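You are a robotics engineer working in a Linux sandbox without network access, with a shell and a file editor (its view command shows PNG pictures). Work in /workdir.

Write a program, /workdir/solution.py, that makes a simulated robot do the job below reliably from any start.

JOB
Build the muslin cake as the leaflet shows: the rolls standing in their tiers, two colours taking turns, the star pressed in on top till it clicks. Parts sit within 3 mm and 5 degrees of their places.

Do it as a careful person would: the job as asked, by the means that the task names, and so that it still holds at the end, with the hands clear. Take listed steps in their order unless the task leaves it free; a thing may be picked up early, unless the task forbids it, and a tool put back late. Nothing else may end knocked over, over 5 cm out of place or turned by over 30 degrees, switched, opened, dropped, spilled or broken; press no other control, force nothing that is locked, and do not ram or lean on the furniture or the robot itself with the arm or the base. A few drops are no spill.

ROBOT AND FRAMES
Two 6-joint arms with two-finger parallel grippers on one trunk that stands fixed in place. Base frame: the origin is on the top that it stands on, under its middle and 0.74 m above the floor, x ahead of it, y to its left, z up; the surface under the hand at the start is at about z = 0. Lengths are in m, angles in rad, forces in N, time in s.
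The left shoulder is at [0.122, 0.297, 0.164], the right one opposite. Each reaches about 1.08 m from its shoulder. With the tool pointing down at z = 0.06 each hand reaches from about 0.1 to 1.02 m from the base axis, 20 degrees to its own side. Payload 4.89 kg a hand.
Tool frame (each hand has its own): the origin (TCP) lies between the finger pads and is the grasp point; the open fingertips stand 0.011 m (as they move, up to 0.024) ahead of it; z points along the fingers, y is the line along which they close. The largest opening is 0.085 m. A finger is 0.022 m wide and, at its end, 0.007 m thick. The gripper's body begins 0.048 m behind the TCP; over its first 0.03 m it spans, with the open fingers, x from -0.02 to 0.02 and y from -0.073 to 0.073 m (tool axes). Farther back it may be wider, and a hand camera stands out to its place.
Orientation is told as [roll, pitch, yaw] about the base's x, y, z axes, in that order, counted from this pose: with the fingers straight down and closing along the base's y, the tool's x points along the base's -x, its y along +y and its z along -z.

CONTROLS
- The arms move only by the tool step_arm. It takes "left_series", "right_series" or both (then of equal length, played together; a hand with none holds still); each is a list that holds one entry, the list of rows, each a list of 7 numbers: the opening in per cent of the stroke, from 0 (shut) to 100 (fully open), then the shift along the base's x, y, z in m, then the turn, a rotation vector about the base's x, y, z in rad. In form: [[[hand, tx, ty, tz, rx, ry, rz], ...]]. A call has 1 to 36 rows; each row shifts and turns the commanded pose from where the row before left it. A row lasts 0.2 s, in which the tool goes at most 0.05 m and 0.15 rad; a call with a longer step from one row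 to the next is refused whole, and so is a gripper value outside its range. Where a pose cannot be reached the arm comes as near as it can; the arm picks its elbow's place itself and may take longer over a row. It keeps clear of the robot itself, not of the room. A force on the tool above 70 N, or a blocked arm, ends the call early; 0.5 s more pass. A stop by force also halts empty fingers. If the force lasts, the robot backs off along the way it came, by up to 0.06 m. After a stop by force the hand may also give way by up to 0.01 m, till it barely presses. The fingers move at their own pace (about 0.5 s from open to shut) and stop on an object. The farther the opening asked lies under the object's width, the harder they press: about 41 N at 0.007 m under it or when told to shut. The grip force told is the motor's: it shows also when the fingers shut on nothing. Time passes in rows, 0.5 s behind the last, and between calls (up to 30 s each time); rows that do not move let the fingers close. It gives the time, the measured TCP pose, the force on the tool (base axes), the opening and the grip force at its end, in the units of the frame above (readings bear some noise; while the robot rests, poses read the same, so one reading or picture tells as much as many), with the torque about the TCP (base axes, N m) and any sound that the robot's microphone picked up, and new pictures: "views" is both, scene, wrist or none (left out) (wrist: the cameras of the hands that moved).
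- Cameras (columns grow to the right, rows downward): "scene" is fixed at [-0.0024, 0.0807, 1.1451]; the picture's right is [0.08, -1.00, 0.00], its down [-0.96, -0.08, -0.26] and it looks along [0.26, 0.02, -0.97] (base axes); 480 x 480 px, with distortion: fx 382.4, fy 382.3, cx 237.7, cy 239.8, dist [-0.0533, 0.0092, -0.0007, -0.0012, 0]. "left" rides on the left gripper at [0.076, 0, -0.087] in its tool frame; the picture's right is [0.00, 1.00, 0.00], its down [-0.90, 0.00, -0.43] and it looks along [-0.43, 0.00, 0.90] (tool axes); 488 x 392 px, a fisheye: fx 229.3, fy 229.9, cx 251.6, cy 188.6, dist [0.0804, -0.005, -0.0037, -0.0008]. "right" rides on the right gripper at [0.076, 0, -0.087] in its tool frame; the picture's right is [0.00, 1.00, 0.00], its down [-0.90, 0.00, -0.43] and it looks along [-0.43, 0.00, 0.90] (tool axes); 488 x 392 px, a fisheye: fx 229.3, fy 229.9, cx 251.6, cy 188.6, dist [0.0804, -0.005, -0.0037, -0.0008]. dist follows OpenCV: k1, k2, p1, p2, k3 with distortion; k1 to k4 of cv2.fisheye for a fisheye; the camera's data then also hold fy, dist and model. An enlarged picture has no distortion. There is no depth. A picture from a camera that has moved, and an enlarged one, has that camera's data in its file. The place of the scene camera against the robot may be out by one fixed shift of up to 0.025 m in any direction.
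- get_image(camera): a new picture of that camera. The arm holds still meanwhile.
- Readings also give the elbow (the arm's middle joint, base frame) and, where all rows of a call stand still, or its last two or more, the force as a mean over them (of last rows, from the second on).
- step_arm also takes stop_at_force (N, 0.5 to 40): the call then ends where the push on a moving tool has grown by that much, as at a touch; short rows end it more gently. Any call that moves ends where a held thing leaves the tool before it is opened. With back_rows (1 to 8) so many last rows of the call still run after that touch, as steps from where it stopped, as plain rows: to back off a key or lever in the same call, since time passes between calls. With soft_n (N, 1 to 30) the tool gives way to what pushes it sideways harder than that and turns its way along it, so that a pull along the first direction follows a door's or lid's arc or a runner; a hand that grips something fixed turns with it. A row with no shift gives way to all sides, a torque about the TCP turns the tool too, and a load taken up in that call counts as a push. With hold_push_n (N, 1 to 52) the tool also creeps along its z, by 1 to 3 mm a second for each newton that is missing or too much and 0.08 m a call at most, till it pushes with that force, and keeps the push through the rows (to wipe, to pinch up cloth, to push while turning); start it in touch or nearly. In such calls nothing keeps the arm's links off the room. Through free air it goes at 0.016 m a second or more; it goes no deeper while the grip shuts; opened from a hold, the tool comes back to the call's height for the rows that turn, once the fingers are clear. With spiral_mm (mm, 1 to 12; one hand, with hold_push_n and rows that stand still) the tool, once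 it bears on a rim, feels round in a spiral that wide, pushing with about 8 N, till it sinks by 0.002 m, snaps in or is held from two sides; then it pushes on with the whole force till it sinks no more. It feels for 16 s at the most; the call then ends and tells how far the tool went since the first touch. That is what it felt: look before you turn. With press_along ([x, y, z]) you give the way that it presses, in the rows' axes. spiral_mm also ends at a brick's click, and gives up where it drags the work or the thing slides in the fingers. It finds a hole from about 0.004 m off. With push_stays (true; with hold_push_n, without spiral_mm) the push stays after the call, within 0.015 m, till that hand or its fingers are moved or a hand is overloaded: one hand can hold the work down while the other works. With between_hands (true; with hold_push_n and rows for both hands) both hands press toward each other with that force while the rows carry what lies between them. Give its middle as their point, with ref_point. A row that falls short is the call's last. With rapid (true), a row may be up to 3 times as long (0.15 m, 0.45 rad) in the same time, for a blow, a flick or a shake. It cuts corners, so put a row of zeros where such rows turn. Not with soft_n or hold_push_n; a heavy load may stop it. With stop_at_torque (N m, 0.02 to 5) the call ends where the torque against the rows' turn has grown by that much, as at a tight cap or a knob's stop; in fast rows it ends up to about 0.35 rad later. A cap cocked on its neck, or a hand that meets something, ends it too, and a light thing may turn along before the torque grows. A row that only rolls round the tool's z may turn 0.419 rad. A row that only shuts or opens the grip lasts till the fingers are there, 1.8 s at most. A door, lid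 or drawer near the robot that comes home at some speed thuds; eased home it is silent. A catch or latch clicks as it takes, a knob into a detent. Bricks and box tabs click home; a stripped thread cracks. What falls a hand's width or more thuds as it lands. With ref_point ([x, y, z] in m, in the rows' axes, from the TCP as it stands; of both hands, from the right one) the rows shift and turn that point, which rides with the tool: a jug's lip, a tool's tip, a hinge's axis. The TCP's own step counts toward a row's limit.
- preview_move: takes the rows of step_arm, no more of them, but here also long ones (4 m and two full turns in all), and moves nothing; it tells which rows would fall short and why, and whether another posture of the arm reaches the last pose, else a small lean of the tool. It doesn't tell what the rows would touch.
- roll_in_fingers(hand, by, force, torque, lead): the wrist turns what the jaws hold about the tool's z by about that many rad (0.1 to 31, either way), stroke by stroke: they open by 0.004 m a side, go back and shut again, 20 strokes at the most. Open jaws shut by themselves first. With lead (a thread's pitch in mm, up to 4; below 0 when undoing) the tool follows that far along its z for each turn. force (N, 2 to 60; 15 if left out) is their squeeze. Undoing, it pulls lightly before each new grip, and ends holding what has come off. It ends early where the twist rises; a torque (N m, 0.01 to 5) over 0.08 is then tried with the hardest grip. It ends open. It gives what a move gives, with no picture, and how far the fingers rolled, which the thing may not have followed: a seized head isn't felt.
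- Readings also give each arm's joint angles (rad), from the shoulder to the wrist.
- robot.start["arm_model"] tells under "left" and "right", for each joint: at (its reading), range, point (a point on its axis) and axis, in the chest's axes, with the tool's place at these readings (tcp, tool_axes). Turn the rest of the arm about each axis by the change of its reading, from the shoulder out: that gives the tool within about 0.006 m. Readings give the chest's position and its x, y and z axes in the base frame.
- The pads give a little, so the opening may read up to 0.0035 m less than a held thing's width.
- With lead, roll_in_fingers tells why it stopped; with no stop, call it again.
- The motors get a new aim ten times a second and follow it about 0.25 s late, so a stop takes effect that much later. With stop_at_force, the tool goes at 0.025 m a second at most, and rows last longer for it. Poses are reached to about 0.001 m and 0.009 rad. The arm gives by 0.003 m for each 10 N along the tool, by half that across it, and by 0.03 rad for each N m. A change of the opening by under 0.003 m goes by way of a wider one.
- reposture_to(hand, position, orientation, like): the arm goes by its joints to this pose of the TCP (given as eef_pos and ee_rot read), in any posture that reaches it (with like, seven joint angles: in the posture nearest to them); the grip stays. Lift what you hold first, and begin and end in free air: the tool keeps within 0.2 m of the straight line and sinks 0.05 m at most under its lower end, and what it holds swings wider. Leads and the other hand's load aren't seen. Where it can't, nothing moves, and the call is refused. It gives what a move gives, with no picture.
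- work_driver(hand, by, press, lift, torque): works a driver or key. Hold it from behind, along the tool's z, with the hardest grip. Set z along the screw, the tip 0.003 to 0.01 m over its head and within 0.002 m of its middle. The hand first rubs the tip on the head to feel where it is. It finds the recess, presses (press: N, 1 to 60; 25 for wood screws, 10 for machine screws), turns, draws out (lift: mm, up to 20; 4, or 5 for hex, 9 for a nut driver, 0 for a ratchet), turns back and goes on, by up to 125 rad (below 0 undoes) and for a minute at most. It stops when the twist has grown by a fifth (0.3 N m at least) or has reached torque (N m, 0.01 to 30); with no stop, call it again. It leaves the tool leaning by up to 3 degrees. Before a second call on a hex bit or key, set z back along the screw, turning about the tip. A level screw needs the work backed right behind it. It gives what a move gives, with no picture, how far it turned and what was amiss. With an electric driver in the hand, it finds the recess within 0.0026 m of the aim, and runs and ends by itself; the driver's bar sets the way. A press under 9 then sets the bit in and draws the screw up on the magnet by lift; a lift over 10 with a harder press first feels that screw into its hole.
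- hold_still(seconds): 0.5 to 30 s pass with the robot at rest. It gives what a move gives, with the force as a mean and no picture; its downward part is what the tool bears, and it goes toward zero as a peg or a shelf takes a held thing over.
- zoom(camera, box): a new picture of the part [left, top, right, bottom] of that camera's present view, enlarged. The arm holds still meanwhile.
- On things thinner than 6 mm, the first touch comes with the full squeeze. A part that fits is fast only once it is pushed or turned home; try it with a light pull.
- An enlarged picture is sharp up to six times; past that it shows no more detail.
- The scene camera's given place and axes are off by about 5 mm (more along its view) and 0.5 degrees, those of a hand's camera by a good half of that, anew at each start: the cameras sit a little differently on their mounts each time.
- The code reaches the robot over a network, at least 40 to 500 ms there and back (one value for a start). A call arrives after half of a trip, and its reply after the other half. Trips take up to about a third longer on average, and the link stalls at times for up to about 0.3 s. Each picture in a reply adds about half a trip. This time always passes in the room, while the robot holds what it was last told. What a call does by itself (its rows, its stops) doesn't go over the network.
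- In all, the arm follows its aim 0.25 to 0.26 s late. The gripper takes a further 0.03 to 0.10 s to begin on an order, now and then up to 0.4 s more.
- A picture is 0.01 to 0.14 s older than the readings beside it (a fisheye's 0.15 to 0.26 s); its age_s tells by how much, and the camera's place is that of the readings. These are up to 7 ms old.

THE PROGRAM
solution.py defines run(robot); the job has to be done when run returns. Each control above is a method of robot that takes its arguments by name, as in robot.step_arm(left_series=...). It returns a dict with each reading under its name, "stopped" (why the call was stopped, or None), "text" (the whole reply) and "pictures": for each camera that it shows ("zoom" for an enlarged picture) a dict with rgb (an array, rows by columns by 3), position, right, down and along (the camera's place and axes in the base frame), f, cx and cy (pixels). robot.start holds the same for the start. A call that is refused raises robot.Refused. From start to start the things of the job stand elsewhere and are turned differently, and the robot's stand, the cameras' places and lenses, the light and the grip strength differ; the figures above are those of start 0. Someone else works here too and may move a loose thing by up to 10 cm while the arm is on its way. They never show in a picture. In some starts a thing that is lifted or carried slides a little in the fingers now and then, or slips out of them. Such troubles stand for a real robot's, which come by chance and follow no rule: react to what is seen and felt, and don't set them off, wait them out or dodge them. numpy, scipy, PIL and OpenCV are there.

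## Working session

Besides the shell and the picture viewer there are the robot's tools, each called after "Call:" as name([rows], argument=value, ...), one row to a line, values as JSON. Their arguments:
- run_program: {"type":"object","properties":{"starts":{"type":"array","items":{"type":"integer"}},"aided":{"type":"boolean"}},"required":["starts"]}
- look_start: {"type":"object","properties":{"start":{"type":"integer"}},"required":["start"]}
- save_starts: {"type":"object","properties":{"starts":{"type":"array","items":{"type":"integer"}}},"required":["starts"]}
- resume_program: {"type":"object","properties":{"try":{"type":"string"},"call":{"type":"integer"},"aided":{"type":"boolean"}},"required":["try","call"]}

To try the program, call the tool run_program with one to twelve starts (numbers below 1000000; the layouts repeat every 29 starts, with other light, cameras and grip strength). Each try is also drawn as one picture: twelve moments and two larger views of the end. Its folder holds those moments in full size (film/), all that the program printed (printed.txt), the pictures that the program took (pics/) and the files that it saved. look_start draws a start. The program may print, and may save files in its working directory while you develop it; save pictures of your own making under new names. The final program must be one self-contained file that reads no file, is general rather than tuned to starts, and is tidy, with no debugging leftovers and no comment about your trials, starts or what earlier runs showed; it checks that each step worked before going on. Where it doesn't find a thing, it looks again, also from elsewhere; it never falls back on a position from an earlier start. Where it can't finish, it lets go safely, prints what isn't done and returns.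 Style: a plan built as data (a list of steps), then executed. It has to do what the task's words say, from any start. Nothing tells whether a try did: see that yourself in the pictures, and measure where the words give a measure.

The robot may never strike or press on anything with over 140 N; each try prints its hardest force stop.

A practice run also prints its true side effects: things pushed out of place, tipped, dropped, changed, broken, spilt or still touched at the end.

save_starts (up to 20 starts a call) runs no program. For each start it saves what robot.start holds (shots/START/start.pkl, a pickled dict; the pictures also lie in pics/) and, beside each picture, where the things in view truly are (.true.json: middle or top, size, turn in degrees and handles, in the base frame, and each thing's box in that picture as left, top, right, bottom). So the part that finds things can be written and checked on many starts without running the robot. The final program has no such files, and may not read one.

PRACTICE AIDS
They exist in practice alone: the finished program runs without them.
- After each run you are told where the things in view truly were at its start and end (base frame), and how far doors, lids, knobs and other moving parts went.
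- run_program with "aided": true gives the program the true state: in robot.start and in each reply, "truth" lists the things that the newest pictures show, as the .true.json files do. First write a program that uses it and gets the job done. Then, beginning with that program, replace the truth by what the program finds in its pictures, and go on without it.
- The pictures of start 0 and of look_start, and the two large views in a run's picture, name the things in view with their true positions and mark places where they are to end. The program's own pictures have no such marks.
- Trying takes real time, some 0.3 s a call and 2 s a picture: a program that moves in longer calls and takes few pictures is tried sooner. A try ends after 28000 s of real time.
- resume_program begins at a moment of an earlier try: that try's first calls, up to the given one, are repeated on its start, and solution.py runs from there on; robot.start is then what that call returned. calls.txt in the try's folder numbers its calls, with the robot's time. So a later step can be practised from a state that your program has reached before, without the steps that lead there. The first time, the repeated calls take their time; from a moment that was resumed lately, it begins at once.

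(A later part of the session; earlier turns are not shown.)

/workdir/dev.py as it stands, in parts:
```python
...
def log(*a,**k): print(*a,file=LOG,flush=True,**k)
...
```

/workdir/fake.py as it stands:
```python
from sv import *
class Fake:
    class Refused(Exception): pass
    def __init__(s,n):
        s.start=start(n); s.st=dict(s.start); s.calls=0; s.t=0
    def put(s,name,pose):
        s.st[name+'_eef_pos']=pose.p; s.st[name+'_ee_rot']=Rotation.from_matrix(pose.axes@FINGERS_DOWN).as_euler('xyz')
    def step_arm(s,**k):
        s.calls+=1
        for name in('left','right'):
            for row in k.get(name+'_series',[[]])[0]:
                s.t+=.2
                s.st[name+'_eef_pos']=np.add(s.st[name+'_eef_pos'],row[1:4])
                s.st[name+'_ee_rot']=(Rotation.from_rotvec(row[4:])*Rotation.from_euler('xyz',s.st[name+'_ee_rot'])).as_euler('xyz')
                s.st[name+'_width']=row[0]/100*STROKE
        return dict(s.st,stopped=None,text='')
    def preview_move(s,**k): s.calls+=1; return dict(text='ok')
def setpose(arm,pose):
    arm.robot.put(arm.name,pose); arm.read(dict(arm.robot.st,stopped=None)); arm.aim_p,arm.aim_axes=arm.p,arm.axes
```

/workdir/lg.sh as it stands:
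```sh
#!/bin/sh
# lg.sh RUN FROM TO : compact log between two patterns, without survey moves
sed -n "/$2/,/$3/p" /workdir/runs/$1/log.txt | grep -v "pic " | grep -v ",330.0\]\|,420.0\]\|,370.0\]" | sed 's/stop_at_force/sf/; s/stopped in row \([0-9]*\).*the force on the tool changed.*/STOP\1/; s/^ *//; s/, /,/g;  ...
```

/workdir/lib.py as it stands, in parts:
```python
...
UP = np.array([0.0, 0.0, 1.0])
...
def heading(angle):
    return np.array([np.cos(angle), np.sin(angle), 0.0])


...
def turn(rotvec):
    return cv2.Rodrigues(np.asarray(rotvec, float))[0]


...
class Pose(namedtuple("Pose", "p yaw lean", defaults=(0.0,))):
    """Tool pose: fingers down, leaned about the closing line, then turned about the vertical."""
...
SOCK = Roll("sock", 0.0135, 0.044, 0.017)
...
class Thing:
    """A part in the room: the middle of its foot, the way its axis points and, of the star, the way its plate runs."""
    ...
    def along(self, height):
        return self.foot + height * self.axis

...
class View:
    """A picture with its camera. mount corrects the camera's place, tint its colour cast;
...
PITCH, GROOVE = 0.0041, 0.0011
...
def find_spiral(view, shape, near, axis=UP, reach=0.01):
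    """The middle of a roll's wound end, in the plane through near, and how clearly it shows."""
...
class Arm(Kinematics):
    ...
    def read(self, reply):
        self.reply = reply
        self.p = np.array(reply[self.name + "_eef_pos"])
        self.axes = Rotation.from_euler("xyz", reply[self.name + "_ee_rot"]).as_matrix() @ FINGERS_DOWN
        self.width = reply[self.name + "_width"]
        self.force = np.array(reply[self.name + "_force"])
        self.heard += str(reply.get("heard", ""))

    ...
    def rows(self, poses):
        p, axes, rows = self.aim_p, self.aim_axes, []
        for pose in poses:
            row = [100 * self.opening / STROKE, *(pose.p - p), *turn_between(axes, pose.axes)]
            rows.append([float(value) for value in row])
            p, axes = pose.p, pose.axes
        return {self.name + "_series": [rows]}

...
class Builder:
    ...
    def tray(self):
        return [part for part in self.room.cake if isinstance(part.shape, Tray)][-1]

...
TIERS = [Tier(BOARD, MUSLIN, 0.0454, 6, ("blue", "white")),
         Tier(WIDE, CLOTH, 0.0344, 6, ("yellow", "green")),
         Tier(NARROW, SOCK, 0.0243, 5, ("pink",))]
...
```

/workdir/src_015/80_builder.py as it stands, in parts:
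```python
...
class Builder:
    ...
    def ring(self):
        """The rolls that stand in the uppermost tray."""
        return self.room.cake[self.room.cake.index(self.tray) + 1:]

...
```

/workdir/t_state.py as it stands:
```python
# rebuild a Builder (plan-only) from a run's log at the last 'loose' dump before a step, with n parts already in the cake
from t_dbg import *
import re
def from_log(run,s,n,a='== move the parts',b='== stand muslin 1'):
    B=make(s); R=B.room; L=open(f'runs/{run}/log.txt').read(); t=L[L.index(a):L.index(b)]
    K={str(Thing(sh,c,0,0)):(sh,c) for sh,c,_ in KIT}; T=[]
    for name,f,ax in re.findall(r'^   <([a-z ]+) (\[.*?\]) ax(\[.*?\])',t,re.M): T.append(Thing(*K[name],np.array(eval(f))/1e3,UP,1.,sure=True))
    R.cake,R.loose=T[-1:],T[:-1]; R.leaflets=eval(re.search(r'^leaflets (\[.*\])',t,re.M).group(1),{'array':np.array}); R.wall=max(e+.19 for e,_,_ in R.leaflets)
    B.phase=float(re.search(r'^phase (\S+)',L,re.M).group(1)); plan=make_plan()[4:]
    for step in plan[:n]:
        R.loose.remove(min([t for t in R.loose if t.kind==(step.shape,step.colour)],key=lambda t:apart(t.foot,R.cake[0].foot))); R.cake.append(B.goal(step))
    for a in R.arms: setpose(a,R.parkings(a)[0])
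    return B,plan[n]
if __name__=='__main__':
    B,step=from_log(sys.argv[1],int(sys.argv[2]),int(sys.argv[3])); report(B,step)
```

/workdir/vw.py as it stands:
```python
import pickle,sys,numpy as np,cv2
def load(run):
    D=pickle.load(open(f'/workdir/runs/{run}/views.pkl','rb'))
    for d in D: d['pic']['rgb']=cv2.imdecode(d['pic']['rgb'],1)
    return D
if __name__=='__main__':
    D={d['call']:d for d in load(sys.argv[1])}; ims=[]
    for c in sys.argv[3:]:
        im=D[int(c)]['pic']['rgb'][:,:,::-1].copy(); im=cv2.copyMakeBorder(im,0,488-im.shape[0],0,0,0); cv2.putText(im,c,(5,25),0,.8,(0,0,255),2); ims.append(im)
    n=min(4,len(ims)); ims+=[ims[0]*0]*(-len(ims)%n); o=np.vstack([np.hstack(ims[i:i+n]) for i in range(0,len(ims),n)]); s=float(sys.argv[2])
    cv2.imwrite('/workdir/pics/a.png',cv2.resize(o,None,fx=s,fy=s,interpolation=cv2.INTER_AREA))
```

```bash
cd /workdir && cat > t_ring4.py <<'E'
import vw,sys,re
from lib import *
# per roll: deviation measured at leave vs deviation in the next look at the cake (radial/tangential mm)
A={}
for run in sys.argv[1:]:
    D={d['call']:d for d in vw.load(run)}; L=open(f'runs/{run}/log.txt').read()
    m=re.search(r'^phase (\S+)',L,re.M); ph=float(m.group(1)) if m else 0
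    steps=re.split(r'^== ',L,flags=re.M)
    for tier,nxt in zip(TIERS,('put the wide','put the narrow','press the star')):
        S=[s for s in steps if s.startswith('stand '+tier.roll.name)]+[s for s in steps if s.startswith(nxt)]
        if len(S)!=tier.count+1: continue
        M=np.full((tier.count+1,tier.count),np.nan,complex); lv=[]
        for k,t in enumerate(S):
            m=re.findall(r'pic (\d+) \w+ zoom\n  fit_tray <%s .*?-> <[a-z ]+ (\[.*?\])'%tier.tray.name,t)
            d=D[int(m[-1][0])]; c=np.array(eval(m[-1][1]))/1e3; v=View(d['pic'],d['mount'],d['tint'],d['robot'])
            for i in range(k):
                a=ph+i*2*np.pi/tier.count; r=Thing(tier.roll,'',c+tier.tray.floor*UP+tier.ring*heading(a),UP)
                p,s=find_spiral(v,tier.roll,r.along(tier.roll.height-GROOVE),UP,.006)
                if s>.5: M[k,i]=complex(*(p-c)[:2])*np.exp(-1j*a)*1e3-tier.ring*1e3
            if k<tier.count:
                p=np.array(eval(re.findall(r'fit_roll <.*?-> <[a-z ]+ (\[.*?\])',t)[-1]))/1e3; a=ph+k*2*np.pi/tier.count
                M[k,k]=complex(*(p-c)[:2])*np.exp(-1j*a)*1e3-tier.ring*1e3
        A.setdefault(tier.roll.name,[]).append(M)
        if tier.roll is SOCK: print(run,' | '.join(' '.join('%4.1f'%x for x in M[i:,i].imag) for i in range(tier.count)))
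for n,M in A.items():
    M=np.array(M); print(n,'tan mean'); print(np.round(np.nanmean(np.where(np.isnan(M),np.nan,M.imag),0),1)); print('sd last',np.round(np.nanstd(np.where(np.isnan(M),np.nan,M.imag),0)[-1],1),'rad last',np.round(np.nanmean(M.real,0)[-1],1))
E
python3 t_ring4.py 016_start{0,2,8,16} 017_start{10,5,6,7,3} 023_start{9,11,15,17,18} 2>&1 | grep -v Warn
```

```text
016_start0 -1.6  0.0 -0.3 -0.0 -0.5  0.0 |  0.2  0.7  0.9  0.2  1.0 | -0.4 -0.1 -0.7 -0.4 | -1.1 -2.0 -1.8 | -0.4  0.3
016_start2  0.6  0.5  0.4  0.4  0.3  0.4 |  0.8  0.6  0.5  0.4  0.4 | -1.0 -0.7 -0.8 -0.7 | -0.8 -1.0 -0.8 |  0.1 -0.3
016_start8  1.9  1.7  1.5  1.6  1.6  1.7 |  0.4  0.4  0.4  0.3  0.6 | -0.4  0.1  0.1  0.1 | -1.2 -0.9 -1.1 |  0.0  0.3
016_start16 -23.1  0.0 -2.5 -2.5 -2.5 -2.7 | -23.2  0.0 -3.6 -3.8 -3.8 | -24.0  0.0 -3.6 -3.6 | -23.5  0.0 -3.0 | -24.2 -2.4
017_start10  0.2  0.6  0.5  0.8  0.7  0.9 |  0.3  0.8  0.8  0.7  1.2 | -0.0  0.2  0.3  0.6 | -0.9 -2.0 -1.7 |  0.6 -0.5
017_start5  0.8  0.7  0.7  0.8  0.9  0.7 |  0.0 -0.0  0.1  0.0  0.1 | -0.2  0.4  0.3  0.4 | -0.5 -0.3 -0.2 |  0.2  0.5
017_start6  1.4  1.2  0.8  0.8  0.7  0.6 |  0.8  1.2  1.2  1.0  1.1 | -0.0 -0.2 -0.0 -0.4 | -0.5 -0.5 -1.1 |  1.4  0.8
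017_start7  0.5  0.4  0.3  0.3  0.3  0.5 |  0.5  0.6  0.5  0.5  0.6 | -0.2 -0.2 -0.2 -0.2 | -0.9 -0.9 -1.1 | -0.7 -0.8
Traceback (most recent call last):
  File "/workdir/t_ring4.py", line 15, in <module>
    d=D[int(m[-1][0])]; c=np.array(eval(m[-1][1]))/1e3; v=View(d['pic'],d['mount'],d['tint'],d['robot'])
            ~^^^^
IndexError: list index out of range
```

```bash
cd /workdir && python3 t_ring4.py 016_start{0,2,8} 017_start{10,5,6,7} 023_start{9,11,15,17,18} 2>&1 | grep -v Warn | tail -42; ./lg.sh 023_start11 "stand sock 4" "stand sock 5" | cut -c1-170
```

```text
  M=np.array(M); print(n,'tan mean'); print(np.round(np.nanmean(np.where(np.isnan(M),np.nan,M.imag),0),1)); print('sd last',np.round(np.nanstd(np.where(np.isnan(M),np.nan,M.imag),0)[-1],1),'rad last',np.round(np.nanmean(M.real,0)[-1],1))
  var = nanvar(a, axis=axis, dtype=dtype, out=out, ddof=ddof,
016_start0 -1.6  0.0 -0.3 -0.0 -0.5  0.0 |  0.2  0.7  0.9  0.2  1.0 | -0.4 -0.1 -0.7 -0.4 | -1.1 -2.0 -1.8 | -0.4  0.3
016_start2  0.6  0.5  0.4  0.4  0.3  0.4 |  0.8  0.6  0.5  0.4  0.4 | -1.0 -0.7 -0.8 -0.7 | -0.8 -1.0 -0.8 |  0.1 -0.3
016_start8  1.9  1.7  1.5  1.6  1.6  1.7 |  0.4  0.4  0.4  0.3  0.6 | -0.4  0.1  0.1  0.1 | -1.2 -0.9 -1.1 |  0.0  0.3
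017_start10  0.2  0.6  0.5  0.8  0.7  0.9 |  0.3  0.8  0.8  0.7  1.2 | -0.0  0.2  0.3  0.6 | -0.9 -2.0 -1.7 |  0.6 -0.5
017_start5  0.8  0.7  0.7  0.8  0.9  0.7 |  0.0 -0.0  0.1  0.0  0.1 | -0.2  0.4  0.3  0.4 | -0.5 -0.3 -0.2 |  0.2  0.5
017_start6  1.4  1.2  0.8  0.8  0.7  0.6 |  0.8  1.2  1.2  1.0  1.1 | -0.0 -0.2 -0.0 -0.4 | -0.5 -0.5 -1.1 |  1.4  0.8
017_start7  0.5  0.4  0.3  0.3  0.3  0.5 |  0.5  0.6  0.5  0.5  0.6 | -0.2 -0.2 -0.2 -0.2 | -0.9 -0.9 -1.1 | -0.7 -0.8
023_start9  1.7  1.7  1.6  1.7  1.6  1.6 |  1.0  1.1  0.9  1.0  1.0 |  0.0  0.1  0.2  0.1 |  0.3  0.4  0.4 | -0.3 -0.2
023_start11  0.7  0.2  0.1  0.5  0.5  0.6 |  0.5  0.0  0.4  0.4  0.4 | -1.0  0.2 -0.5 -0.5 | -2.5 -3.0 -2.9 | -0.6  0.7
023_start15  0.9  0.9  0.8  0.8  0.8  0.9 |  0.7  0.9  0.9  0.7  0.9 | -0.1  0.5  0.4  0.3 | -0.4 -0.4 -0.7 | -0.7 -0.5
023_start17  1.6  1.5  1.5  1.5  1.7  1.7 |  0.3  0.3  0.2  0.2  0.1 | -1.3 -1.2 -1.5 -1.5 | -1.2 -1.8 -1.7 | -0.0 -0.0
023_start18  0.7  0.5  0.8  0.7  0.7  0.8 |  1.1  1.0  0.9  0.7  0.8 |  0.0 -1.0 -1.1 -1.0 | -0.4  0.3  0.3 | -0.6 -1.3
muslin tan mean
[[ 0.4  nan  nan  nan  nan  nan]
 [ 0.6  0.3  nan  nan  nan  nan]
 [ 0.5  0.6 -0.   nan  nan  nan]
 [ 0.4  0.5  0.2 -0.4  nan  nan]
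 [ 0.5  0.4 -0.1 -0.5 -0.7  nan]
 [ 0.6  0.5 -0.  -0.5 -0.8  0.1]
 [ 0.5  0.2 -0.1 -0.5 -0.8 -0.3]]
sd last [0.5 0.5 0.6 0.6 0.5 0.5] rad last [-0.5 -0.2 -0.4 -0.3 -0.3 -0.7]
face cloth tan mean
[[ 0.8  nan  nan  nan  nan  nan]
 [ 0.9 -0.   nan  nan  nan  nan]
 [ 0.8  0.4 -0.   nan  nan  nan]
 [ 0.9  0.4  0.  -0.4  nan  nan]
 [ 1.   0.3 -0.2 -0.4 -0.4  nan]
 [ 0.9  0.3 -0.2 -0.5 -0.5 -0.7]
 [ 0.9  0.3 -0.2 -0.4 -0.6 -0.8]]
sd last [0.7 0.4 0.6 0.7 0.7 1.1] rad last [-0.4 -0.5 -0.   0.  -0.1 -0.2]
sock tan mean
[[ 0.8  nan  nan  nan  nan]
 [ 0.8  0.5  nan  nan  nan]
 [ 0.7  0.6 -0.4  nan  nan]
 [ 0.8  0.6 -0.1 -0.9  nan]
 [ 0.8  0.5 -0.3 -1.  -0.1]
 [ 0.9  0.7 -0.3 -1.  -0.1]]
sd last [0.5 0.4 0.6 0.9 0.6] rad last [-0.6  0.1 -0.1 -0.2 -0.4]
== stand sock 4 (pink) in the narrow tier clock 982.7 762.2 cpu 89 wall 922
mv 563 l 30 P([181.9,843.6,420.0],1.60,0.00) err [-0.4,1.1,0.1] [0,-2,2] F [0.2,0.1,-1.1] w 31.7    
choose -> (<pink sock [385.0,-430.0,0.0] s0.63>,M(7.7,right,park[181.9,843.6,420.0],P([383.0,-433.5,50.6],4.19,0.00),(4.23,0.004))) 0.8s 
mv 566 r 24 P([383.0,-433.5,98.2],4.19,0.00) err [1.2,0.4,-0.6] [-2,3,-4] F [0.0,-0.1,0.9] w 40.5    
fit_roll <pink sock [385.0,-430.0,0.0] s0.63> -> <pink sock [385.2,-430.9,0.0] s0.90> 0.0s 
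mv 568 r 3 P([383.2,-434.4,72.2],-2.09,0.00) err [0.7,0.1,-1.0] [-2,3,-4] F [-0.1,0.3,0.1] w 40.5    
mv 569 r 6 P([383.2,-434.4,50.6],-2.09,0.00) err [-1.0,0.5,-0.4] [-2,3,-4] F [-0.9,1.0,0.3] w 40.5  sf   
mv 570 r 1 P([383.2,-434.4,50.6],-2.09,0.00) err [-1.0,0.5,-0.3] [-2,3,-4] F [0.0,0.6,0.0] w 26.9    
mv 571 r 3 P([383.2,-434.4,62.6],-2.09,0.00) err [-0.4,0.8,-0.8] [-2,3,-4] F [0.2,-0.3,-0.1] w 26.9 G23   
mv 572 r 4 P([383.2,-434.4,110.2],-2.09,0.00) err [0.1,-0.0,-0.7] [-2,3,-4] F [-0.3,-0.5,0.7] w 26.9 G23   
mv 574 r 19 P([289.2,-38.5,300.3],-2.05,-0.00) err [-1.1,0.1,-2.2] [-5,-1,-4] F [-0.3,-0.2,0.1] w 26.9 G23   
fit_tray <narrow tier [319.1,18.4,164.0] s0.00> -> <narrow tier [319.2,18.2,164.0] s0.99> 0.1s 
fit_roll <pink sock [290.1,-35.0,247.8] ax[-0.0,0.3] s0.63> -> <pink sock [291.1,-35.8,247.8] ax[-0.0,0.3] s0.86> 0.0s 
fit_roll <pink sock [290.1,-35.0,242.8] ax[-0.0,0.3] s0.63> -> <pink sock [289.4,-39.7,242.8] ax[-0.0,0.3] s0.83> 0.0s 
fit_roll <pink sock [290.1,-35.1,237.8] ax[-0.0,0.3] s0.63> -> None 0.0s 
fit_roll <pink sock [290.1,-35.1,232.8] ax[-0.0,0.3] s0.63> -> None 0.0s 
fit_roll <pink sock [290.1,-35.0,247.8] ax[-0.0,0.3] s0.63> -> <pink sock [291.1,-35.8,247.8] ax[-0.0,0.3] s0.86> 0.0s 
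fit_shifted_roll <pink sock [290.1,-35.0,247.8] ax[-0.0,0.3] s0.63> -> <pink sock [291.1,-35.8,247.8] ax[-0.0,0.3] s0.86> 0.1s 
mv 577 r 4 P([296.4,1.3,280.3],-2.05,-0.00) err [0.4,1.0,-0.5] [-5,-1,-6] F [-0.2,-0.8,-0.7] w 26.9 G24   
mv 578 r 4 P([295.2,-1.4,270.3],-2.05,-0.00) err [-0.1,-0.1,-0.4] [-4,0,-6] F [-0.1,-0.7,-0.3] w 26.9 G23 sf   
mv 579 r 11 P([295.2,-1.4,244.4],-2.05,-0.00) err [0.1,-0.0,-0.9] [-5,-1,-6] F [-0.4,0.5,0.3] w 26.9 G23 sf soft_n   
mv 580 r 1 P([296.8,1.7,242.0],-2.05,-0.00) err [-0.3,0.0,-0.5] [4,1,3] F [-0.4,0.5,0.5] w 26.9 G23 sf   
mv 581 r 11 P([296.8,1.7,216.8],-2.05,-0.00) err [-0.4,0.6,1.4] [4,1,3] F [-0.4,0.6,-0.9] w 26.9 G23 sf soft_n stopped in row 11 (right hand): F  
mv 582 r 1 P([296.4,2.3,218.2],-2.05,-0.00) err [0.0,0.0,-0.1] [1,3,0] F [0.5,-1.0,-0.3] w 31.4    
mv 583 r 6 P([296.4,2.3,240.2],-2.05,-0.00) err [-0.4,-0.2,-1.1] [1,3,0] F [0.0,0.3,0.8] w 31.4  sf   
mv 584 r 3 P([296.4,2.3,266.2],-2.05,-0.00) err [-0.9,0.5,-0.2] [1,3,0] F [0.2,-0.3,0.0] w 31.4    
fit_roll <pink sock [299.3,4.1,168.0] s0.00> -> <pink sock [298.1,5.9,168.0] s0.90> 0.0s 
== stand sock 5 (pink) in the narrow tier clock 991.0 1025.6 cpu 90 wall 959
```

```bash
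cd /workdir && cat > t_ring5.py <<'E'
import vw,sys,re,pickle
from lib import *
R=[]
vec=lambda s:np.array(eval(s))/1e3
for run in sys.argv[1:]:
    D={d['call']:d for d in vw.load(run)}; L=open(f'runs/{run}/log.txt').read()
    m=re.search(r'^phase (\S+)',L,re.M); ph=float(m.group(1)) if m else 0
    steps=re.split(r'^== ',L,flags=re.M)
    for tier,nxt in zip(TIERS,('put the wide','put the narrow','press the star')):
        S=[s for s in steps if s.startswith('stand '+tier.roll.name)]+[s for s in steps if s.startswith(nxt)]
        M=np.full((tier.count+1,tier.count),np.nan+1j*np.nan,complex); rows=[]
        for k,t in enumerate(S):
            m=re.findall(r'pic (\d+) \w+ zoom\n  fit_tray <%s .*?-> <[a-z ]+ (\[.*?\])'%tier.tray.name,t)
            d=D[int(m[-1][0])]; c=vec(m[-1][1]); v=View(d['pic'],d['mount'],d['tint'],d['robot'])
            for i in range(k):
                a=ph+i*2*np.pi/tier.count; r=Thing(tier.roll,'',c+tier.tray.floor*UP+tier.ring*heading(a),UP)
                p,s=find_spiral(v,tier.roll,r.along(tier.roll.height-GROOVE),UP,.006)
                if s>.5: M[k,i]=complex(*(p-c)[:2])
            if k<tier.count:
                e,f=map(vec,re.findall(r'fit_shifted_roll <[a-z ]+ (\[.*?\]).*?-> <[a-z ]+ (\[.*?\])',t)[-1])
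                h=D[int(m[-1][0])+1]; ax=h['load'][3]
                lv=vec(re.findall(r'fit_roll <.*?-> <[a-z ]+ (\[.*?\])',t)[-1])
                x=re.findall(r'mv \d+ \w \d+ P\((\[.*?\]),(.*?),(.*?)\) err (\[.*?\]) (\[.*?\]) .*soft_n',t)[-1]
                p=vec(x[0])+vec(x[3]); A=turn(vec(x[4]))@Pose(0,float(x[1]),float(x[2])).axes
                le,lf=(e-h['p'])@h['axes'],(f-h['p'])@h['axes']
                rows.append(dict(run=run,roll=tier.roll.name,k=k,last=k==tier.count-1,arm=h['arm'],a=ph+k*2*np.pi/tier.count,ring=tier.ring,le=le,lf=lf,ax=ax,p=p-c,A=A,lv=lv-c))
        for k,r in enumerate(rows): r['fin']=np.nanmedian(M[k+1:,k].real)+1j*np.nanmedian(M[k+1:,k].imag)
        R+=rows
pickle.dump(R,open('/tmp/ring.pkl','wb'))
E
python3 t_ring5.py 016_start{0,2,8} 017_start{10,5,6,7} 023_start{9,11,15,17,18} 2>&1 | grep -v "Warn\|nanmed" | tail; cat > t_a.py <<'E'
import pickle
from lib import *
R=[r for r in pickle.load(open('/tmp/ring.pkl','rb')) if np.isfinite(r['fin'])]
def tool(r,w): return np.array([w.real,w.imag,0])@r['A']*1e3
cx=lambda p:complex(*p[:2])
for last in (False,True):
  for roll in ('muslin','face cloth','sock'):
    Q=[r for r in R if r['last']==last and r['roll']==roll]; print(roll,last,len(Q))
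    H={'muslin':.075,'face cloth':.058,'sock':.044}[roll]
    def err(f): return np.array([tool(r,r['fin']-cx(r['p']+r['A']@f(r)))[:2] for r in Q])
    for n,f in (('hand',lambda r:r['lf']),('pick',lambda r:r['le']),('half',lambda r:(r['le']+r['lf'])/2)):
        e=err(f); print('   fin-',n,np.round(e.mean(0),2),np.round(e.std(0),2),np.round(abs(e).max(0),1))
    e=np.array([(cx(r['p']+r['A']@r['lf'])*np.exp(-1j*r['a'])-r['ring'])*1e3 for r in Q]); print('   aim rad/tan',np.round([e.real.mean(),e.imag.mean(),e.real.std(),e.imag.std(),abs(e.imag).max()],2))
    e=np.array([(r['fin']*np.exp(-1j*r['a'])-r['ring'])*1e3 for r in Q]); print('   fin rad/tan',np.round([e.real.mean(),e.imag.mean(),e.real.std(),e.imag.std(),abs(e.imag).max()],2))
    e=np.array([((cx(r['lv'])-r['fin'])*np.exp(-1j*r['a']))*1e3 for r in Q]); print('   leave-fin',np.round([e.real.mean(),e.imag.mean(),e.real.std(),e.imag.std(),abs(e.imag).max()],2))
for key in sorted({(r['run'],r['arm']) for r in R}):
    e=np.array([(r['lf']-r['le'])*1e3 for r in R if (r['run'],r['arm'])==key]); print(*key,len(e),np.round(np.median(e,0)[:2],1),np.round(e.std(0)[:2],1))
E
python3 t_a.py
```

```text
muslin False 60
   fin- hand [-0.25 -0.02] [0.54 0.57] [1.9 1.2]
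   fin- pick [-0.04 -0.03] [0.51 0.8 ] [1.6 1.9]
   fin- half [-0.14 -0.03] [0.48 0.64] [1.5 1.5]
   aim rad/tan [-0.56 -0.05  0.45  0.55  1.12]
   fin rad/tan [-0.36 -0.06  0.42  0.75  1.71]
   leave-fin [-0.11 -0.01  0.38  0.38  1.35]
face cloth False 60
   fin- hand [-0.41 -0.04] [0.43 0.69] [1.9 2.4]
   fin- pick [-0.2  -0.04] [0.42 0.97] [1.5 3. ]
   fin- half [-0.3  -0.04] [0.38 0.8 ] [1.7 2.7]
   aim rad/tan [-0.61 -0.01  0.36  0.5   1.4 ]
   fin rad/tan [-0.19  0.02  0.48  0.76  1.84]
   leave-fin [-0.25 -0.03  0.48  0.46  1.36]
sock False 48
   fin- hand [-0.26  0.01] [0.42 0.69] [1.1 1.9]
   fin- pick [-0.05  0.09] [0.44 0.67] [1.5 1.6]
   fin- half [-0.15  0.05] [0.39 0.64] [1.2 1.5]
   aim rad/tan [-0.52 -0.1   0.37  0.5   1.41]
   fin rad/tan [-0.24  0.04  0.53  0.96  2.94]
   leave-fin [-0.16 -0.01  0.34  0.44  1.58]
muslin True 5
   fin- hand [-0.23  0.33] [0.4 0.3] [0.9 0.7]
   fin- pick [-0.01  0.11] [0.33 0.2 ] [0.5 0.4]
   fin- half [-0.12  0.22] [0.32 0.09] [0.7 0.4]
   aim rad/tan [-0.47  0.04  0.24  0.22  0.38]
   fin rad/tan [-0.7  -0.29  0.39  0.48  1.08]
   leave-fin [0.19 0.29 0.13 0.39 0.79]
face cloth True 12
   fin- hand [-0.26 -0.1 ] [1.05 0.84] [2.8 2. ]
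   fin- pick [-0.06 -0.05] [1.03 0.79] [2.1 1.9]
   fin- half [-0.16 -0.08] [1.01 0.78] [2.4 1.9]
   aim rad/tan [-0.13 -0.4   1.22  0.64  2.09]
   fin rad/tan [-0.16 -0.77  0.84  1.09  3.25]
   leave-fin [-0.09  0.09  0.26  0.58  1.44]
sock True 12
   fin- hand [-0.35  0.05] [0.79 0.67] [2.5 1.4]
   fin- pick [-0.43  0.05] [0.98 0.77] [2.8 1.9]
   fin- half [-0.39  0.05] [0.87 0.69] [2.7 1.5]
   aim rad/tan [-0.62  0.2   0.43  0.46  0.88]
   fin rad/tan [-0.36 -0.09  0.61  0.61  1.31]
   leave-fin [0.02 0.   0.17 0.63 1.32]
016_start0 left 15 [ 0.1 -0.2] [0.4 0.3]
016_start0 right 2 [-0.3 -0.3] [0.2 0.2]
016_start2 left 11 [ 0.5 -0.2] [0.4 0.5]
016_start2 right 5 [ 0.6 -0. ] [0.2 0.2]
016_start8 left 2 [ 0.4 -0.6] [0.3 0.1]
016_start8 right 15 [0.1 0.1] [0.4 0.5]
017_start10 left 9 [ 0.5 -0.3] [0.4 0.3]
017_start10 right 8 [ 0.3 -0.2] [0.4 0.2]
017_start5 left 10 [0.  0.1] [0.4 0.3]
017_start5 right 6 [ 0.1 -0. ] [0.4 0.4]
017_start6 left 11 [ 0.3 -0.2] [0.2 0.3]
017_start6 right 5 [-0.1 -0.2] [0.3 0.4]
017_start7 left 14 [ 0.5 -0.2] [0.2 0.4]
017_start7 right 3 [0.  0.1] [0.2 0.2]
023_start11 left 13 [0.2 0.1] [0.4 0.5]
023_start11 right 3 [-0.2  1.3] [0.2 0.1]
023_start15 left 11 [ 0.6 -0. ] [0.3 0.4]
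023_start15 right 5 [-0.4 -0.1] [0.2 0.1]
023_start17 left 12 [-0.  -0.1] [0.3 0.6]
023_start17 right 5 [0.3 0.5] [0.4 0.3]
023_start18 left 16 [0.5 0.6] [0.3 0.8]
023_start9 left 16 [0.5 0.2] [0.4 0.5]
```

```bash
cd /workdir && cat > t_a.py <<'E'
import pickle
from lib import *
R=[r for r in pickle.load(open('/tmp/ring.pkl','rb'))]
cx=lambda p:complex(*p[:2])
for r in R:
    f=lambda z:(lambda e:'%5.1f %5.1f'%(e.real,e.imag))((z*np.exp(-1j*r['a'])-r['ring'])*1e3)
    e=abs(r['fin']*np.exp(-1j*r['a'])-r['ring'])
    if (r['last'] and r['roll']=='face cloth') or e>.0016: print(r['run'].ljust(12),r['roll'][-6:].ljust(6),r['k'],r['arm'][0],'aim',f(cx(r['p']+r['A']@r['lf'])),'z %.1f'%((r['p']+r['A']@r['lf'])[2]*1e3),'| leave',f(cx(r['lv'])),'| fin',f(r['fin']),'| hand-pick',np.round((r['lf']-r['le'])*1e3,1))
E
python3 t_a.py
```

```text
016_start0    cloth 0 l aim  -0.8   0.9 z 4.0 | leave  -0.9   1.5 | fin  -0.4   1.8 | hand-pick [0.4 0.1 0. ]
016_start0    cloth 5 l aim   0.1  -0.3 z 20.4 | leave   1.4  -0.9 | fin   1.6  -0.6 | hand-pick [-0.5 -0.3  0. ]
016_start0   sock   3 l aim  -0.9  -0.8 z 4.1 | leave  -1.0  -1.1 | fin  -0.6  -1.9 | hand-pick [ 0.3 -0.3  0. ]
016_start2    cloth 0 l aim  -0.7   0.7 z 3.2 | leave  -0.4   1.2 | fin  -0.7   1.8 | hand-pick [0.6 0.4 0.6]
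016_start2    cloth 5 r aim  -1.0  -0.2 z 18.2 | leave  -1.0  -0.6 | fin  -1.0  -0.5 | hand-pick [0.1 0.2 0. ]
016_start8    cloth 5 r aim  -0.5   0.2 z 18.5 | leave   0.5   0.6 | fin   0.6   0.4 | hand-pick [ 0.4  0.  -0. ]
016_start8   sock   0 r aim   0.1   0.8 z 3.7 | leave  -0.8   1.9 | fin  -1.0   1.6 | hand-pick [ 0.1 -0.2  0. ]
017_start10   cloth 5 r aim  -0.7  -0.7 z 18.4 | leave  -0.1  -0.4 | fin  -0.1  -1.8 | hand-pick [ 0.3 -0.2 -0. ]
017_start10  sock   3 r aim  -0.4  -0.8 z 3.7 | leave   0.4  -0.9 | fin   0.7  -1.8 | hand-pick [-0.4 -0.7 -0. ]
017_start5    cloth 5 l aim  -0.5  -0.6 z 18.7 | leave  -0.5  -0.2 | fin  -0.6   0.0 | hand-pick [ 0.6  0.5 -0. ]
017_start6    cloth 5 l aim  -0.3   0.2 z 17.7 | leave   0.5   0.1 | fin   0.3   0.6 | hand-pick [ 0.6 -0.2  0. ]
017_start7    cloth 5 l aim   3.7  -2.1 z 9.1 | leave   1.1  -3.4 | fin   0.9  -3.3 | hand-pick [ 0.7 -1.   6.7]
023_start9    cloth 5 l aim  -0.5  -0.5 z 18.4 | leave  -0.4  -0.7 | fin   0.0  -0.9 | hand-pick [0.6 0.7 0.1]
023_start9   sock   0 l aim  -0.7   0.2 z 4.0 | leave  -0.9   1.7 | fin  -0.9   1.6 | hand-pick [ 0.5  0.2 -0. ]
023_start11   cloth 5 l aim  -0.1  -0.3 z 18.7 | leave  -1.0  -1.7 | fin  -0.8  -2.3 | hand-pick [-0.3  0.1 -0. ]
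023_start11  sock   3 r aim  -0.8  -1.4 z 3.9 | leave   0.0  -2.5 | fin   0.4  -2.9 | hand-pick [-0.2  1.3  0. ]
023_start15  muslin 0 l aim  -0.2   0.6 z 24.3 | leave  -0.6   1.2 | fin  -0.9   1.4 | hand-pick [ 0.6  0.1 -0. ]
023_start15   cloth 5 l aim  -0.2  -0.4 z 18.1 | leave  -1.0   0.1 | fin  -1.3  -0.3 | hand-pick [ 0.6 -0.   1.4]
023_start17  muslin 4 l aim  -0.0  -1.1 z 24.0 | leave  -0.1  -1.4 | fin   0.2  -1.7 | hand-pick [ 0.   0.1 -0. ]
023_start17   cloth 5 r aim  -0.2   0.6 z 18.7 | leave  -1.2   0.1 | fin  -0.6  -0.3 | hand-pick [-0.5 -0.1 -0. ]
023_start17  sock   0 r aim  -1.1   0.6 z 3.9 | leave  -1.6   1.6 | fin  -1.2   1.5 | hand-pick [0.3 0.5 0. ]
023_start17  sock   3 r aim  -0.6  -0.6 z 4.1 | leave   0.4  -1.2 | fin   0.3  -1.7 | hand-pick [0.3 0.4 0. ]
023_start18   cloth 5 l aim  -1.4  -0.7 z 18.1 | leave  -1.2  -1.1 | fin  -0.9  -0.2 | hand-pick [-0.2  0.9 -0. ]
```

```bash
cd /workdir && ./lg.sh 017_start7 "stand face cloth 6" "put the narrow" | cut -c1-175 | grep -v "^fit_roll.*ax" | tail -42;  ./lg.sh 023_start11 "stand face cloth 6" "put the narrow" | cut -c1-175 | grep -v "^fit_roll.*ax" | tail -14; python3 t_ring2.py 017_start7
```

```text
== stand face cloth 6 (green) in the wide tier clock 827.3 957.6 cpu 99 wall 798
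mv 537 r 24 P([300.0,-285.9,550.0],0.00,0.00) err [-0.3,0.6,0.9] [1,-5,-2] F [-0.1,-0.8,0.8] w 37.6   
choose -> (<green face cloth [212.5,-442.5,0.0] s0.68>,M(-0.2,left,park[300.0,-285.9,550.0],P([212.5,-442.5,69.0],2.09,0.00),(8.38,0.0))) 1.3s 
mv 541 l 57 P([212.5,-442.5,112.2],2.09,0.00) err [-0.3,0.6,-0.1] [5,-5,-8] F [0.0,0.8,0.1] w 47.2   
fit_roll <green face cloth [212.5,-442.5,0.0] s0.68> -> <green face cloth [210.4,-442.7,0.0] s0.90> 0.0s T[0.4,0.3,0.0] cam[0.0,-0.5] tilt 0 yaw 18.0
mv 543 l 3 P([210.4,-442.7,86.2],2.09,0.00) err [1.2,1.2,1.0] [4,-3,-8] F [0.9,0.0,-0.8] w 47.2   
mv 544 l 1 P([209.4,-443.9,86.2],2.09,0.00) err [1.4,1.0,0.9] [4,-3,-8] F [0.0,-0.1,-0.2] w 47.2   
mv 545 l 6 P([209.4,-443.9,69.0],2.09,0.00) err [0.6,1.4,0.9] [4,-3,-8] F [-0.4,-0.6,0.3] w 47.2 sf   
mv 546 l 1 P([209.4,-443.9,69.0],2.09,0.00) err [0.6,1.4,1.3] [4,-3,-8] F [0.0,-0.1,0.5] w 32.3   
mv 547 l 3 P([209.4,-443.9,81.0],2.09,0.00) err [0.8,1.4,0.4] [4,-3,-8] F [0.4,0.3,0.3] w 32.3   
mv 548 l 4 P([210.4,-442.7,124.2],2.09,0.00) err [2.1,-0.5,-0.7] [4,-3,-8] F [-0.1,0.3,-0.6] w 32.3   
mv 551 l 51 P([233.4,55.8,287.3],8.38,-0.00) err [-0.9,1.7,1.1] [-1,-3,-6] F [0.9,-0.4,0.6] w 30.7   
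fit_tray <wide tier [265.5,0.2,100.5] s0.00> -> <wide tier [265.6,0.7,100.5] s0.98> 0.1s T[0.6,0.7,-0.2] cam[0.3,-0.9] tilt 0 yaw -100.0
fit_shifted_roll <green face cloth [232.9,57.1,218.1] ax[-0.2,0.0] s0.68> -> <green face cloth [234.1,57.0,211.4] ax[-0.2,0.0] s0.81> 0.1s T[2.0,0.0,0.4] cam[-0.9,-1.8] t
mv 554 l 7 P([281.5,-28.6,264.0],2.09,-0.00) err [0.2,-0.5,1.4] [-1,0,-6] F [-0.1,0.7,-0.4] w 30.7   
mv 555 l 6 P([282.7,-30.8,247.0],2.09,-0.00) err [0.6,1.1,0.1] [-1,0,-6] F [0.1,-0.2,-0.2] w 30.7 sf   
mv 556 l 1 P([282.1,-31.7,247.0],2.09,-0.00) err [0.5,0.5,0.2] [-1,0,-6] F [0.1,0.0,-0.3] w 30.7   
mv 557 l 14 P([282.1,-31.7,212.3],2.09,-0.00) err [0.8,0.2,0.2] [-1,0,-6] F [0.3,0.2,0.2] w 30.7 sf soft_n   
mv 558 l 1 P([281.2,-28.1,210.5],2.09,-0.00) err [-0.3,-0.9,0.8] [-2,-1,2] F [-0.2,-0.7,1.1] w 29.9 sf   
mv 559 l 1 P([281.3,-27.2,210.5],2.09,-0.00) err [-0.3,-1.0,-0.2] [-3,-2,2] F [1.8,-1.2,-0.6] w 29.9   
mv 560 l 7 P([281.3,-27.2,195.9],2.09,-0.00) err [-0.6,-1.5,0.4] [-2,-1,2] F [-0.7,0.3,0.1] w 29.9 sf soft_n   
mv 561 l 1 P([280.7,-28.7,196.3],2.10,0.00) err [0.0,0.1,0.1] [0,0,0] F [-0.1,-0.6,-0.2] w 38.5   
mv 562 l 4 P([280.7,-28.7,205.5],2.10,0.00) err [0.4,1.1,0.3] [0,0,0] F [1.1,0.0,0.0] w 38.5 sf   
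mv 563 l 3 P([280.7,-28.7,231.5],2.10,0.00) err [-1.1,0.6,0.7] [0,0,0] F [-1.1,1.2,-0.2] w 38.5   
fit_roll <green face cloth [282.8,-29.0,104.7] s0.00> -> <green face cloth [280.2,-32.1,104.7] s0.91> 0.0s T[0.2,-0.1,-0.3] cam[-0.2,-0.2] tilt 0 yaw 19.0
!! SETBACK ('the green face cloth does not show in its place',array([ 0.28283486,-0.02904837, 0.1047    ]))
mv 565 l 1 P([280.7,-28.7,231.5],2.10,0.00) err [-1.1,0.5,0.5] [2,1,0] F [0.4,0.0,-0.1] w 43.3   
mv 566 l 14 P([280.7,-28.7,291.5],2.10,0.00) err [-0.4,0.0,-0.1] [0,0,0] F [0.0,-0.7,0.7] w 43.3 sf   
mv 568 r 23 P([181.7,-843.6,420.0],-1.60,0.00) err [0.5,-0.2,1.9] [2,3,3] F [0.0,0.8,0.3] w 37.6   
mv 570 l 2 P([265.3,1.4,286.2],2.09,0.10) err [-0.9,-0.4,-0.6] [2,-6,1] F [-0.9,0.9,0.0] w 43.3   
fit_roll <green face cloth [282.8,-29.0,104.7] s0.00> -> <green face cloth [280.4,-31.7,104.7] s0.92> 0.0s T[0.4,0.3,-0.3] cam[0.1,-0.5] tilt 0 yaw 19.0
mv 573 r 23 P([300.0,-285.9,550.0],0.00,0.00) err [-0.8,-0.7,-0.7] [0,0,2] F [0.3,1.2,-0.5] w 37.6   
mv 575 l 5 P([280.4,-31.7,216.9],8.38,0.00) err [0.8,-1.3,0.0] [4,0,-1] F [-0.3,-1.1,-0.3] w 8.7   
mv 576 l 13 P([280.4,-31.7,183.9],2.09,0.00) err [0.9,-1.3,2.7] [3,-1,-1] F [0.7,-0.2,5.1] w 8.7 sf soft_n   
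mv 577 l 4 P([280.4,-31.7,216.9],2.09,0.00) err [-0.6,1.5,-2.5] [3,-1,-1] F [-0.7,0.4,-0.6] w 8.7   
== put the narrow tier on the peg clock 1042.8 1035.9 cpu 102 wall 868
mv 455 l 13 P([350.7,-36.4,286.0],-1.05,0.00) err [0.7,0.1,0.6] [2,-3,0] F [0.3,0.1,-0.5] w 32.8 G23   
fit_tray <wide tier [318.8,18.8,100.5] s0.00> -> <wide tier [319.5,18.5,100.5] s0.97> 0.1s 
fit_shifted_roll <green face cloth [351.5,-36.1,217.6] ax[-0.1,-0.1] s0.69> -> <green face cloth [351.7,-36.3,217.6] ax[-0.1,-0.1] s0.78> 0.1s 
mv 458 l 4 P([336.6,-11.1,266.0],-1.05,0.00) err [0.3,-1.1,0.3] [2,-3,0] F [1.1,-1.1,-0.7] w 32.8 G23   
mv 459 l 8 P([337.8,-13.3,239.0],-1.05,0.00) err [-0.2,0.1,-0.9] [1,-2,0] F [-0.1,0.1,-0.2] w 32.8 G23 sf   
mv 460 l 13 P([337.8,-13.3,205.4],-1.05,0.00) err [0.1,-0.0,-0.8] [1,-2,0] F [-0.2,0.6,0.3] w 32.8 G24 sf soft_n   
mv 461 l 1 P([336.3,-10.6,202.5],-1.05,0.00) err [0.5,0.0,0.3] [1,-2,0] F [-0.3,0.9,-0.8] w 32.8 G22 sf   
mv 462 l 1 P([335.7,-10.7,202.5],-1.05,0.00) err [-0.1,-0.2,-0.3] [2,-3,0] F [0.2,0.0,-0.4] w 32.8 G23   
mv 463 l 7 P([335.7,-10.7,188.0],-1.05,0.00) err [0.3,-0.4,0.2] [1,-2,0] F [-0.6,-0.9,0.0] w 32.8 G23 sf soft_n   
mv 464 l 1 P([336.0,-11.1,188.2],-1.05,0.00) err [0.1,0.0,0.0] [-1,5,0] F [-0.2,-0.1,0.7] w 37.3    
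mv 465 l 6 P([336.0,-11.1,205.5],-1.05,0.00) err [-0.2,0.3,-1.0] [-1,5,0] F [0.3,-0.1,-0.4] w 37.3  sf   
mv 466 l 3 P([336.1,-11.2,231.5],-1.05,0.00) err [-0.4,0.5,-0.5] [-1,5,0] F [-0.6,0.0,-0.3] w 37.3    
fit_roll <green face cloth [336.7,-11.3,104.7] s0.00> -> <green face cloth [334.7,-11.3,104.7] s0.91> 0.0s 
== put the narrow tier on the peg clock 843.1 762.2 cpu 84 wall 801
017_start7 muslin rad [-1.3  nan  nan -0.2 -0.6 -1.3] tan [-0.1  nan  nan -0.8 -0.2 -0.4] dev 1.3
017_start7  cloth rad [-0.3 -0.2  1.3  0.4 -0.3  0.9] tan [-0.1  0.3 -0.8 -1.4 -2.  -3.3] dev 2.3
017_start7 sock   rad [-0.2 -0.1  0.6  0.6 -0.7] tan [ 0.5  0.6 -0.2 -1.1 -0.8] dev 1.1
```

View /workdir/runs/023_start11/film.png

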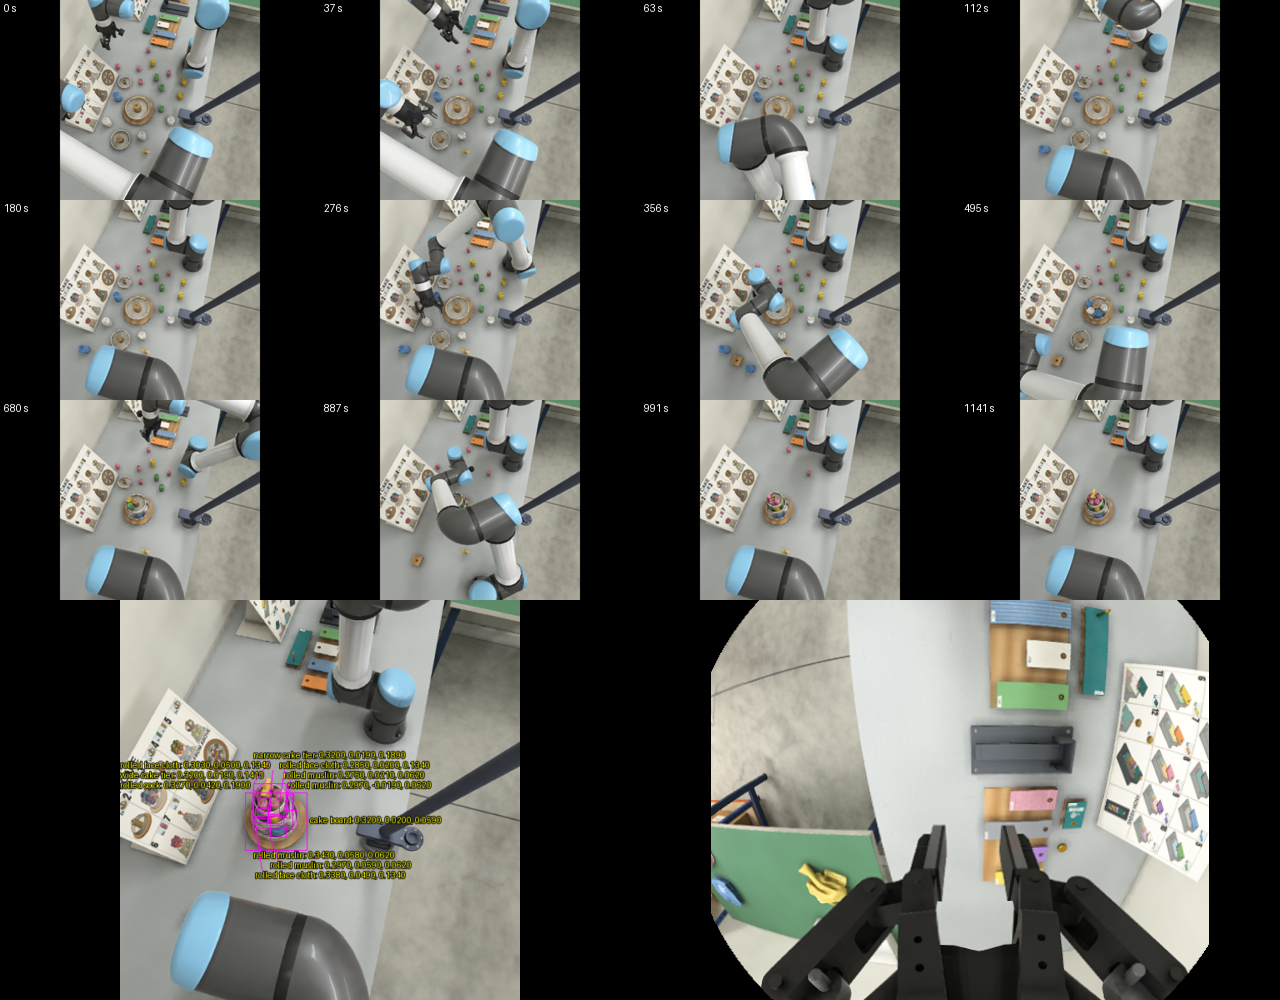

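```bash
cd /workdir && cat t_phase.py; echo ------; cat sim.py
```

```text
from t_state import *
def table(B,phases):
    room=B.room
    for B.phase in np.radians(phases):
        o=[]
        for later in filter(lambda each: each.shape, B.plan):
            part=B.goal(later)
            v=[(B.seat_slack(Clearance(room,arm,parking,grown=True),part,seat),arm.name[0]+str(n)) for arm in room.arms for n,parking in enumerate(room.parkings(room.other(arm))) for seat in B.seats(later)]
            b=max(v,key=lambda x:x[0]); b2=max(x[0] for x in v if x[1][1] in '01'); o.append('%3.0f%s'%(np.clip(b[0]*1e3,-99,30),b[1] if b[0]>b2+1e-4 and b2<.012 else '  ' if b[0]>.012 else b[1][0]+' '))
            room.cake.append(part)
        del room.cake[1:]
        print('%4.0f'%np.degrees(B.phase),' '.join(o))
if __name__=='__main__':
    B,step=from_log(sys.argv[1],int(sys.argv[2]),0); table(B,[0,10,20,30,40,50,-10,-20,80,100,140,160,200,220,260,280])
------
# plan-only simulator: perfect motion and sight
import sys,time,pickle
from fake import *
import lib
class World(Fake):
    def step_arm(s,**k):
        for name in('left','right'):
            for row in k.get(name+'_series',[[]])[0]:
                if np.linalg.norm(row[1:4])>.05 or np.linalg.norm(row[4:])>.15: print('   ROW TOO LONG',np.round(row,3))
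        r=super().step_arm(**k)
        for a in s.B.room.arms:
            shapes=[a.load.stood()] if a.load else [t for t in s.B.room.loose if np.linalg.norm(t.along(grip_top(t.shape)-.012)-r[a.name+'_eef_pos'])<.035 or (not t.upright and np.linalg.norm(t.middle-r[a.name+'_eef_pos'])<.035)]
            if shapes: r[a.name+'_width']=max(r[a.name+'_width'],grip_width(shapes[0])-.0005)
        r['heard']='snap' if s.B.room.arms and any(a.load and a.load.shape is STAR and a.held.foot[2]<.215 for a in s.B.room.arms) else ''
        return r
Builder.measure=lambda self,arm,thing,reach: thing
Builder.sight_cake=lambda self,arm: None
Builder.check_grip=lambda self,arm: None
Builder.find_cake=lambda self: None
Builder.let_go=lambda self: None
Lookout.look_round=lambda self,place: None
Lookout.survey=lambda self: None
SH={'cake board':BOARD,'rolled muslin':MUSLIN,'rolled face cloth':CLOTH,'rolled sock':SOCK,'wide cake tier':WIDE,'narrow cake tier':NARROW}
def layout(s,seed=0,lying=0):
    rng=np.random.default_rng(seed*100+s); T=[]
    shift=np.r_[rng.uniform(-.03,.03),rng.uniform(-.1,.1),0]*(seed>0); flip=np.array([1,-1 if seed%4==3 else 1,1])
    for x in truth(s):
        t=Thing(SH[x['name']],'wood',(np.array(x['centre'])*[1,1,0]+shift)*flip,UP,1.,sure=True)
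        if x['tilt']>45: t.axis=heading(np.radians(x['yaw']-90)); t.foot=t.foot+t.shape.radius*UP-t.shape.height/2*t.axis
        T.append(t)
    b=T[0].foot; ys=[t.foot[1] for t in T]
    edge=max([t.foot[0]+t.shape.radius for t in T if abs(t.foot[1]-b[1])<.21]+[.47])+.02
    def ok(p,sh,me=None): return (all(apart(p,t.middle)>t.shape.radius+sh.radius+.025 for t in T if t is not me) and apart(p,(0,0))>.09
        and min(apart(p,(.06,.42)),apart(p,(.06,-.42)))>(.13 if sh is STAR else .11 if isinstance(sh,Roll) else .24))
    def spot(sh,me=None):
        while True:
            lo,hi=(min(ys),b[1]) if (sh is SOCK)==(flip[1]>0) else (b[1],max(ys))
            p=np.array([rng.uniform(.08,edge-.03),rng.uniform(lo-.02,hi+.02),0])
            if ok(p,sh,me): return p
    for t in T[1:]:
        if seed and min(apart(t.middle,(.06,.42)),apart(t.middle,(.06,-.42)))<(.11 if isinstance(t.shape,Roll) else .24) or apart(t.middle,(0,0))<.08: t.foot=t.foot+(spot(t.shape,t)-t.middle)*[1,1,0]
    for shape,n in((MUSLIN,6),(CLOTH,6),(SOCK,5),(WIDE,1),(NARROW,1),(STAR,1)):
        while sum(t.shape is shape for t in T)<n: T.append(Thing(shape,'wood',spot(shape),UP,1.,heading(rng.uniform(0,np.pi)),True))
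        cols=rng.permutation([c for sh,c,k in KIT if sh is shape for _ in range(k)])
        for t,c in zip([t for t in T if t.shape is shape],cols): t.colour=str(c)
    for t in rng.choice([t for t in T if isinstance(t.shape,Roll) and t.upright],lying,replace=False):
        m=t.foot; t.axis=heading(rng.uniform(0,6.28)); t.foot=m+t.shape.radius*UP-t.shape.height/2*t.axis
    return T,[np.array([edge,b[1],.3])]
def make(s,seed=0,lying=0):
    W=World(s); B=W.B=Builder(W,make_plan()); B.robot=W; R=B.room; T,R.leaflets=layout(s,seed,lying); R.cake,R.loose=T[:1],T[1:]; R.wall=max(R.leaflets[0][0]+.19,.7)
    for a in R.arms: setpose(a,a.station(0.2,.35,.4))
    for a in R.arms: setpose(a,R.parkings(a)[0])
    return B
def play(s,seed=0,lying=0):
    t0=time.process_time(); B=make(s,seed,lying); B.robot.relays=0; sd=B.set_down
    def counted(*a): B.robot.relays+=1; return sd(*a)
    B.set_down=counted; res='ok'
    lib.TRIES=3
    for i,step in enumerate(make_plan()[2:]):
        if not B.attempt(step):
            res='FAIL '+step.words; del B.set_down; B.robot.start=None; B.plan=B.troubles=None
            for a in B.room.arms: a.lens=None; a.reply={}
            B.robot.st.pop('pictures',None)
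            pickle.dump((B,i+2),open(f'/tmp/fail_{s}_{seed}_{lying}.pkl','wb')); break
    print(s,seed,lying,'board',np.round(B.room.cake[0].foot[:2],2),res,"ph %.0f"%np.degrees(B.phase),"relays",B.robot.relays,'sim %.0f cpu %.0f'%(B.robot.t,time.process_time()-t0),flush=True)
def revive(name):
    B,i=pickle.load(open(f'/tmp/fail_{name}.pkl','rb')); K={s.name:s for s,_,_ in KIT}
    for t in B.room.loose+B.room.cake+[a.load for a in B.room.arms if a.load]: t.shape=K[t.shape.name]
    return B,make_plan()[i]
if __name__=='__main__':
    for a in sys.argv[1:]: play(*map(int,a.split(',')))
```

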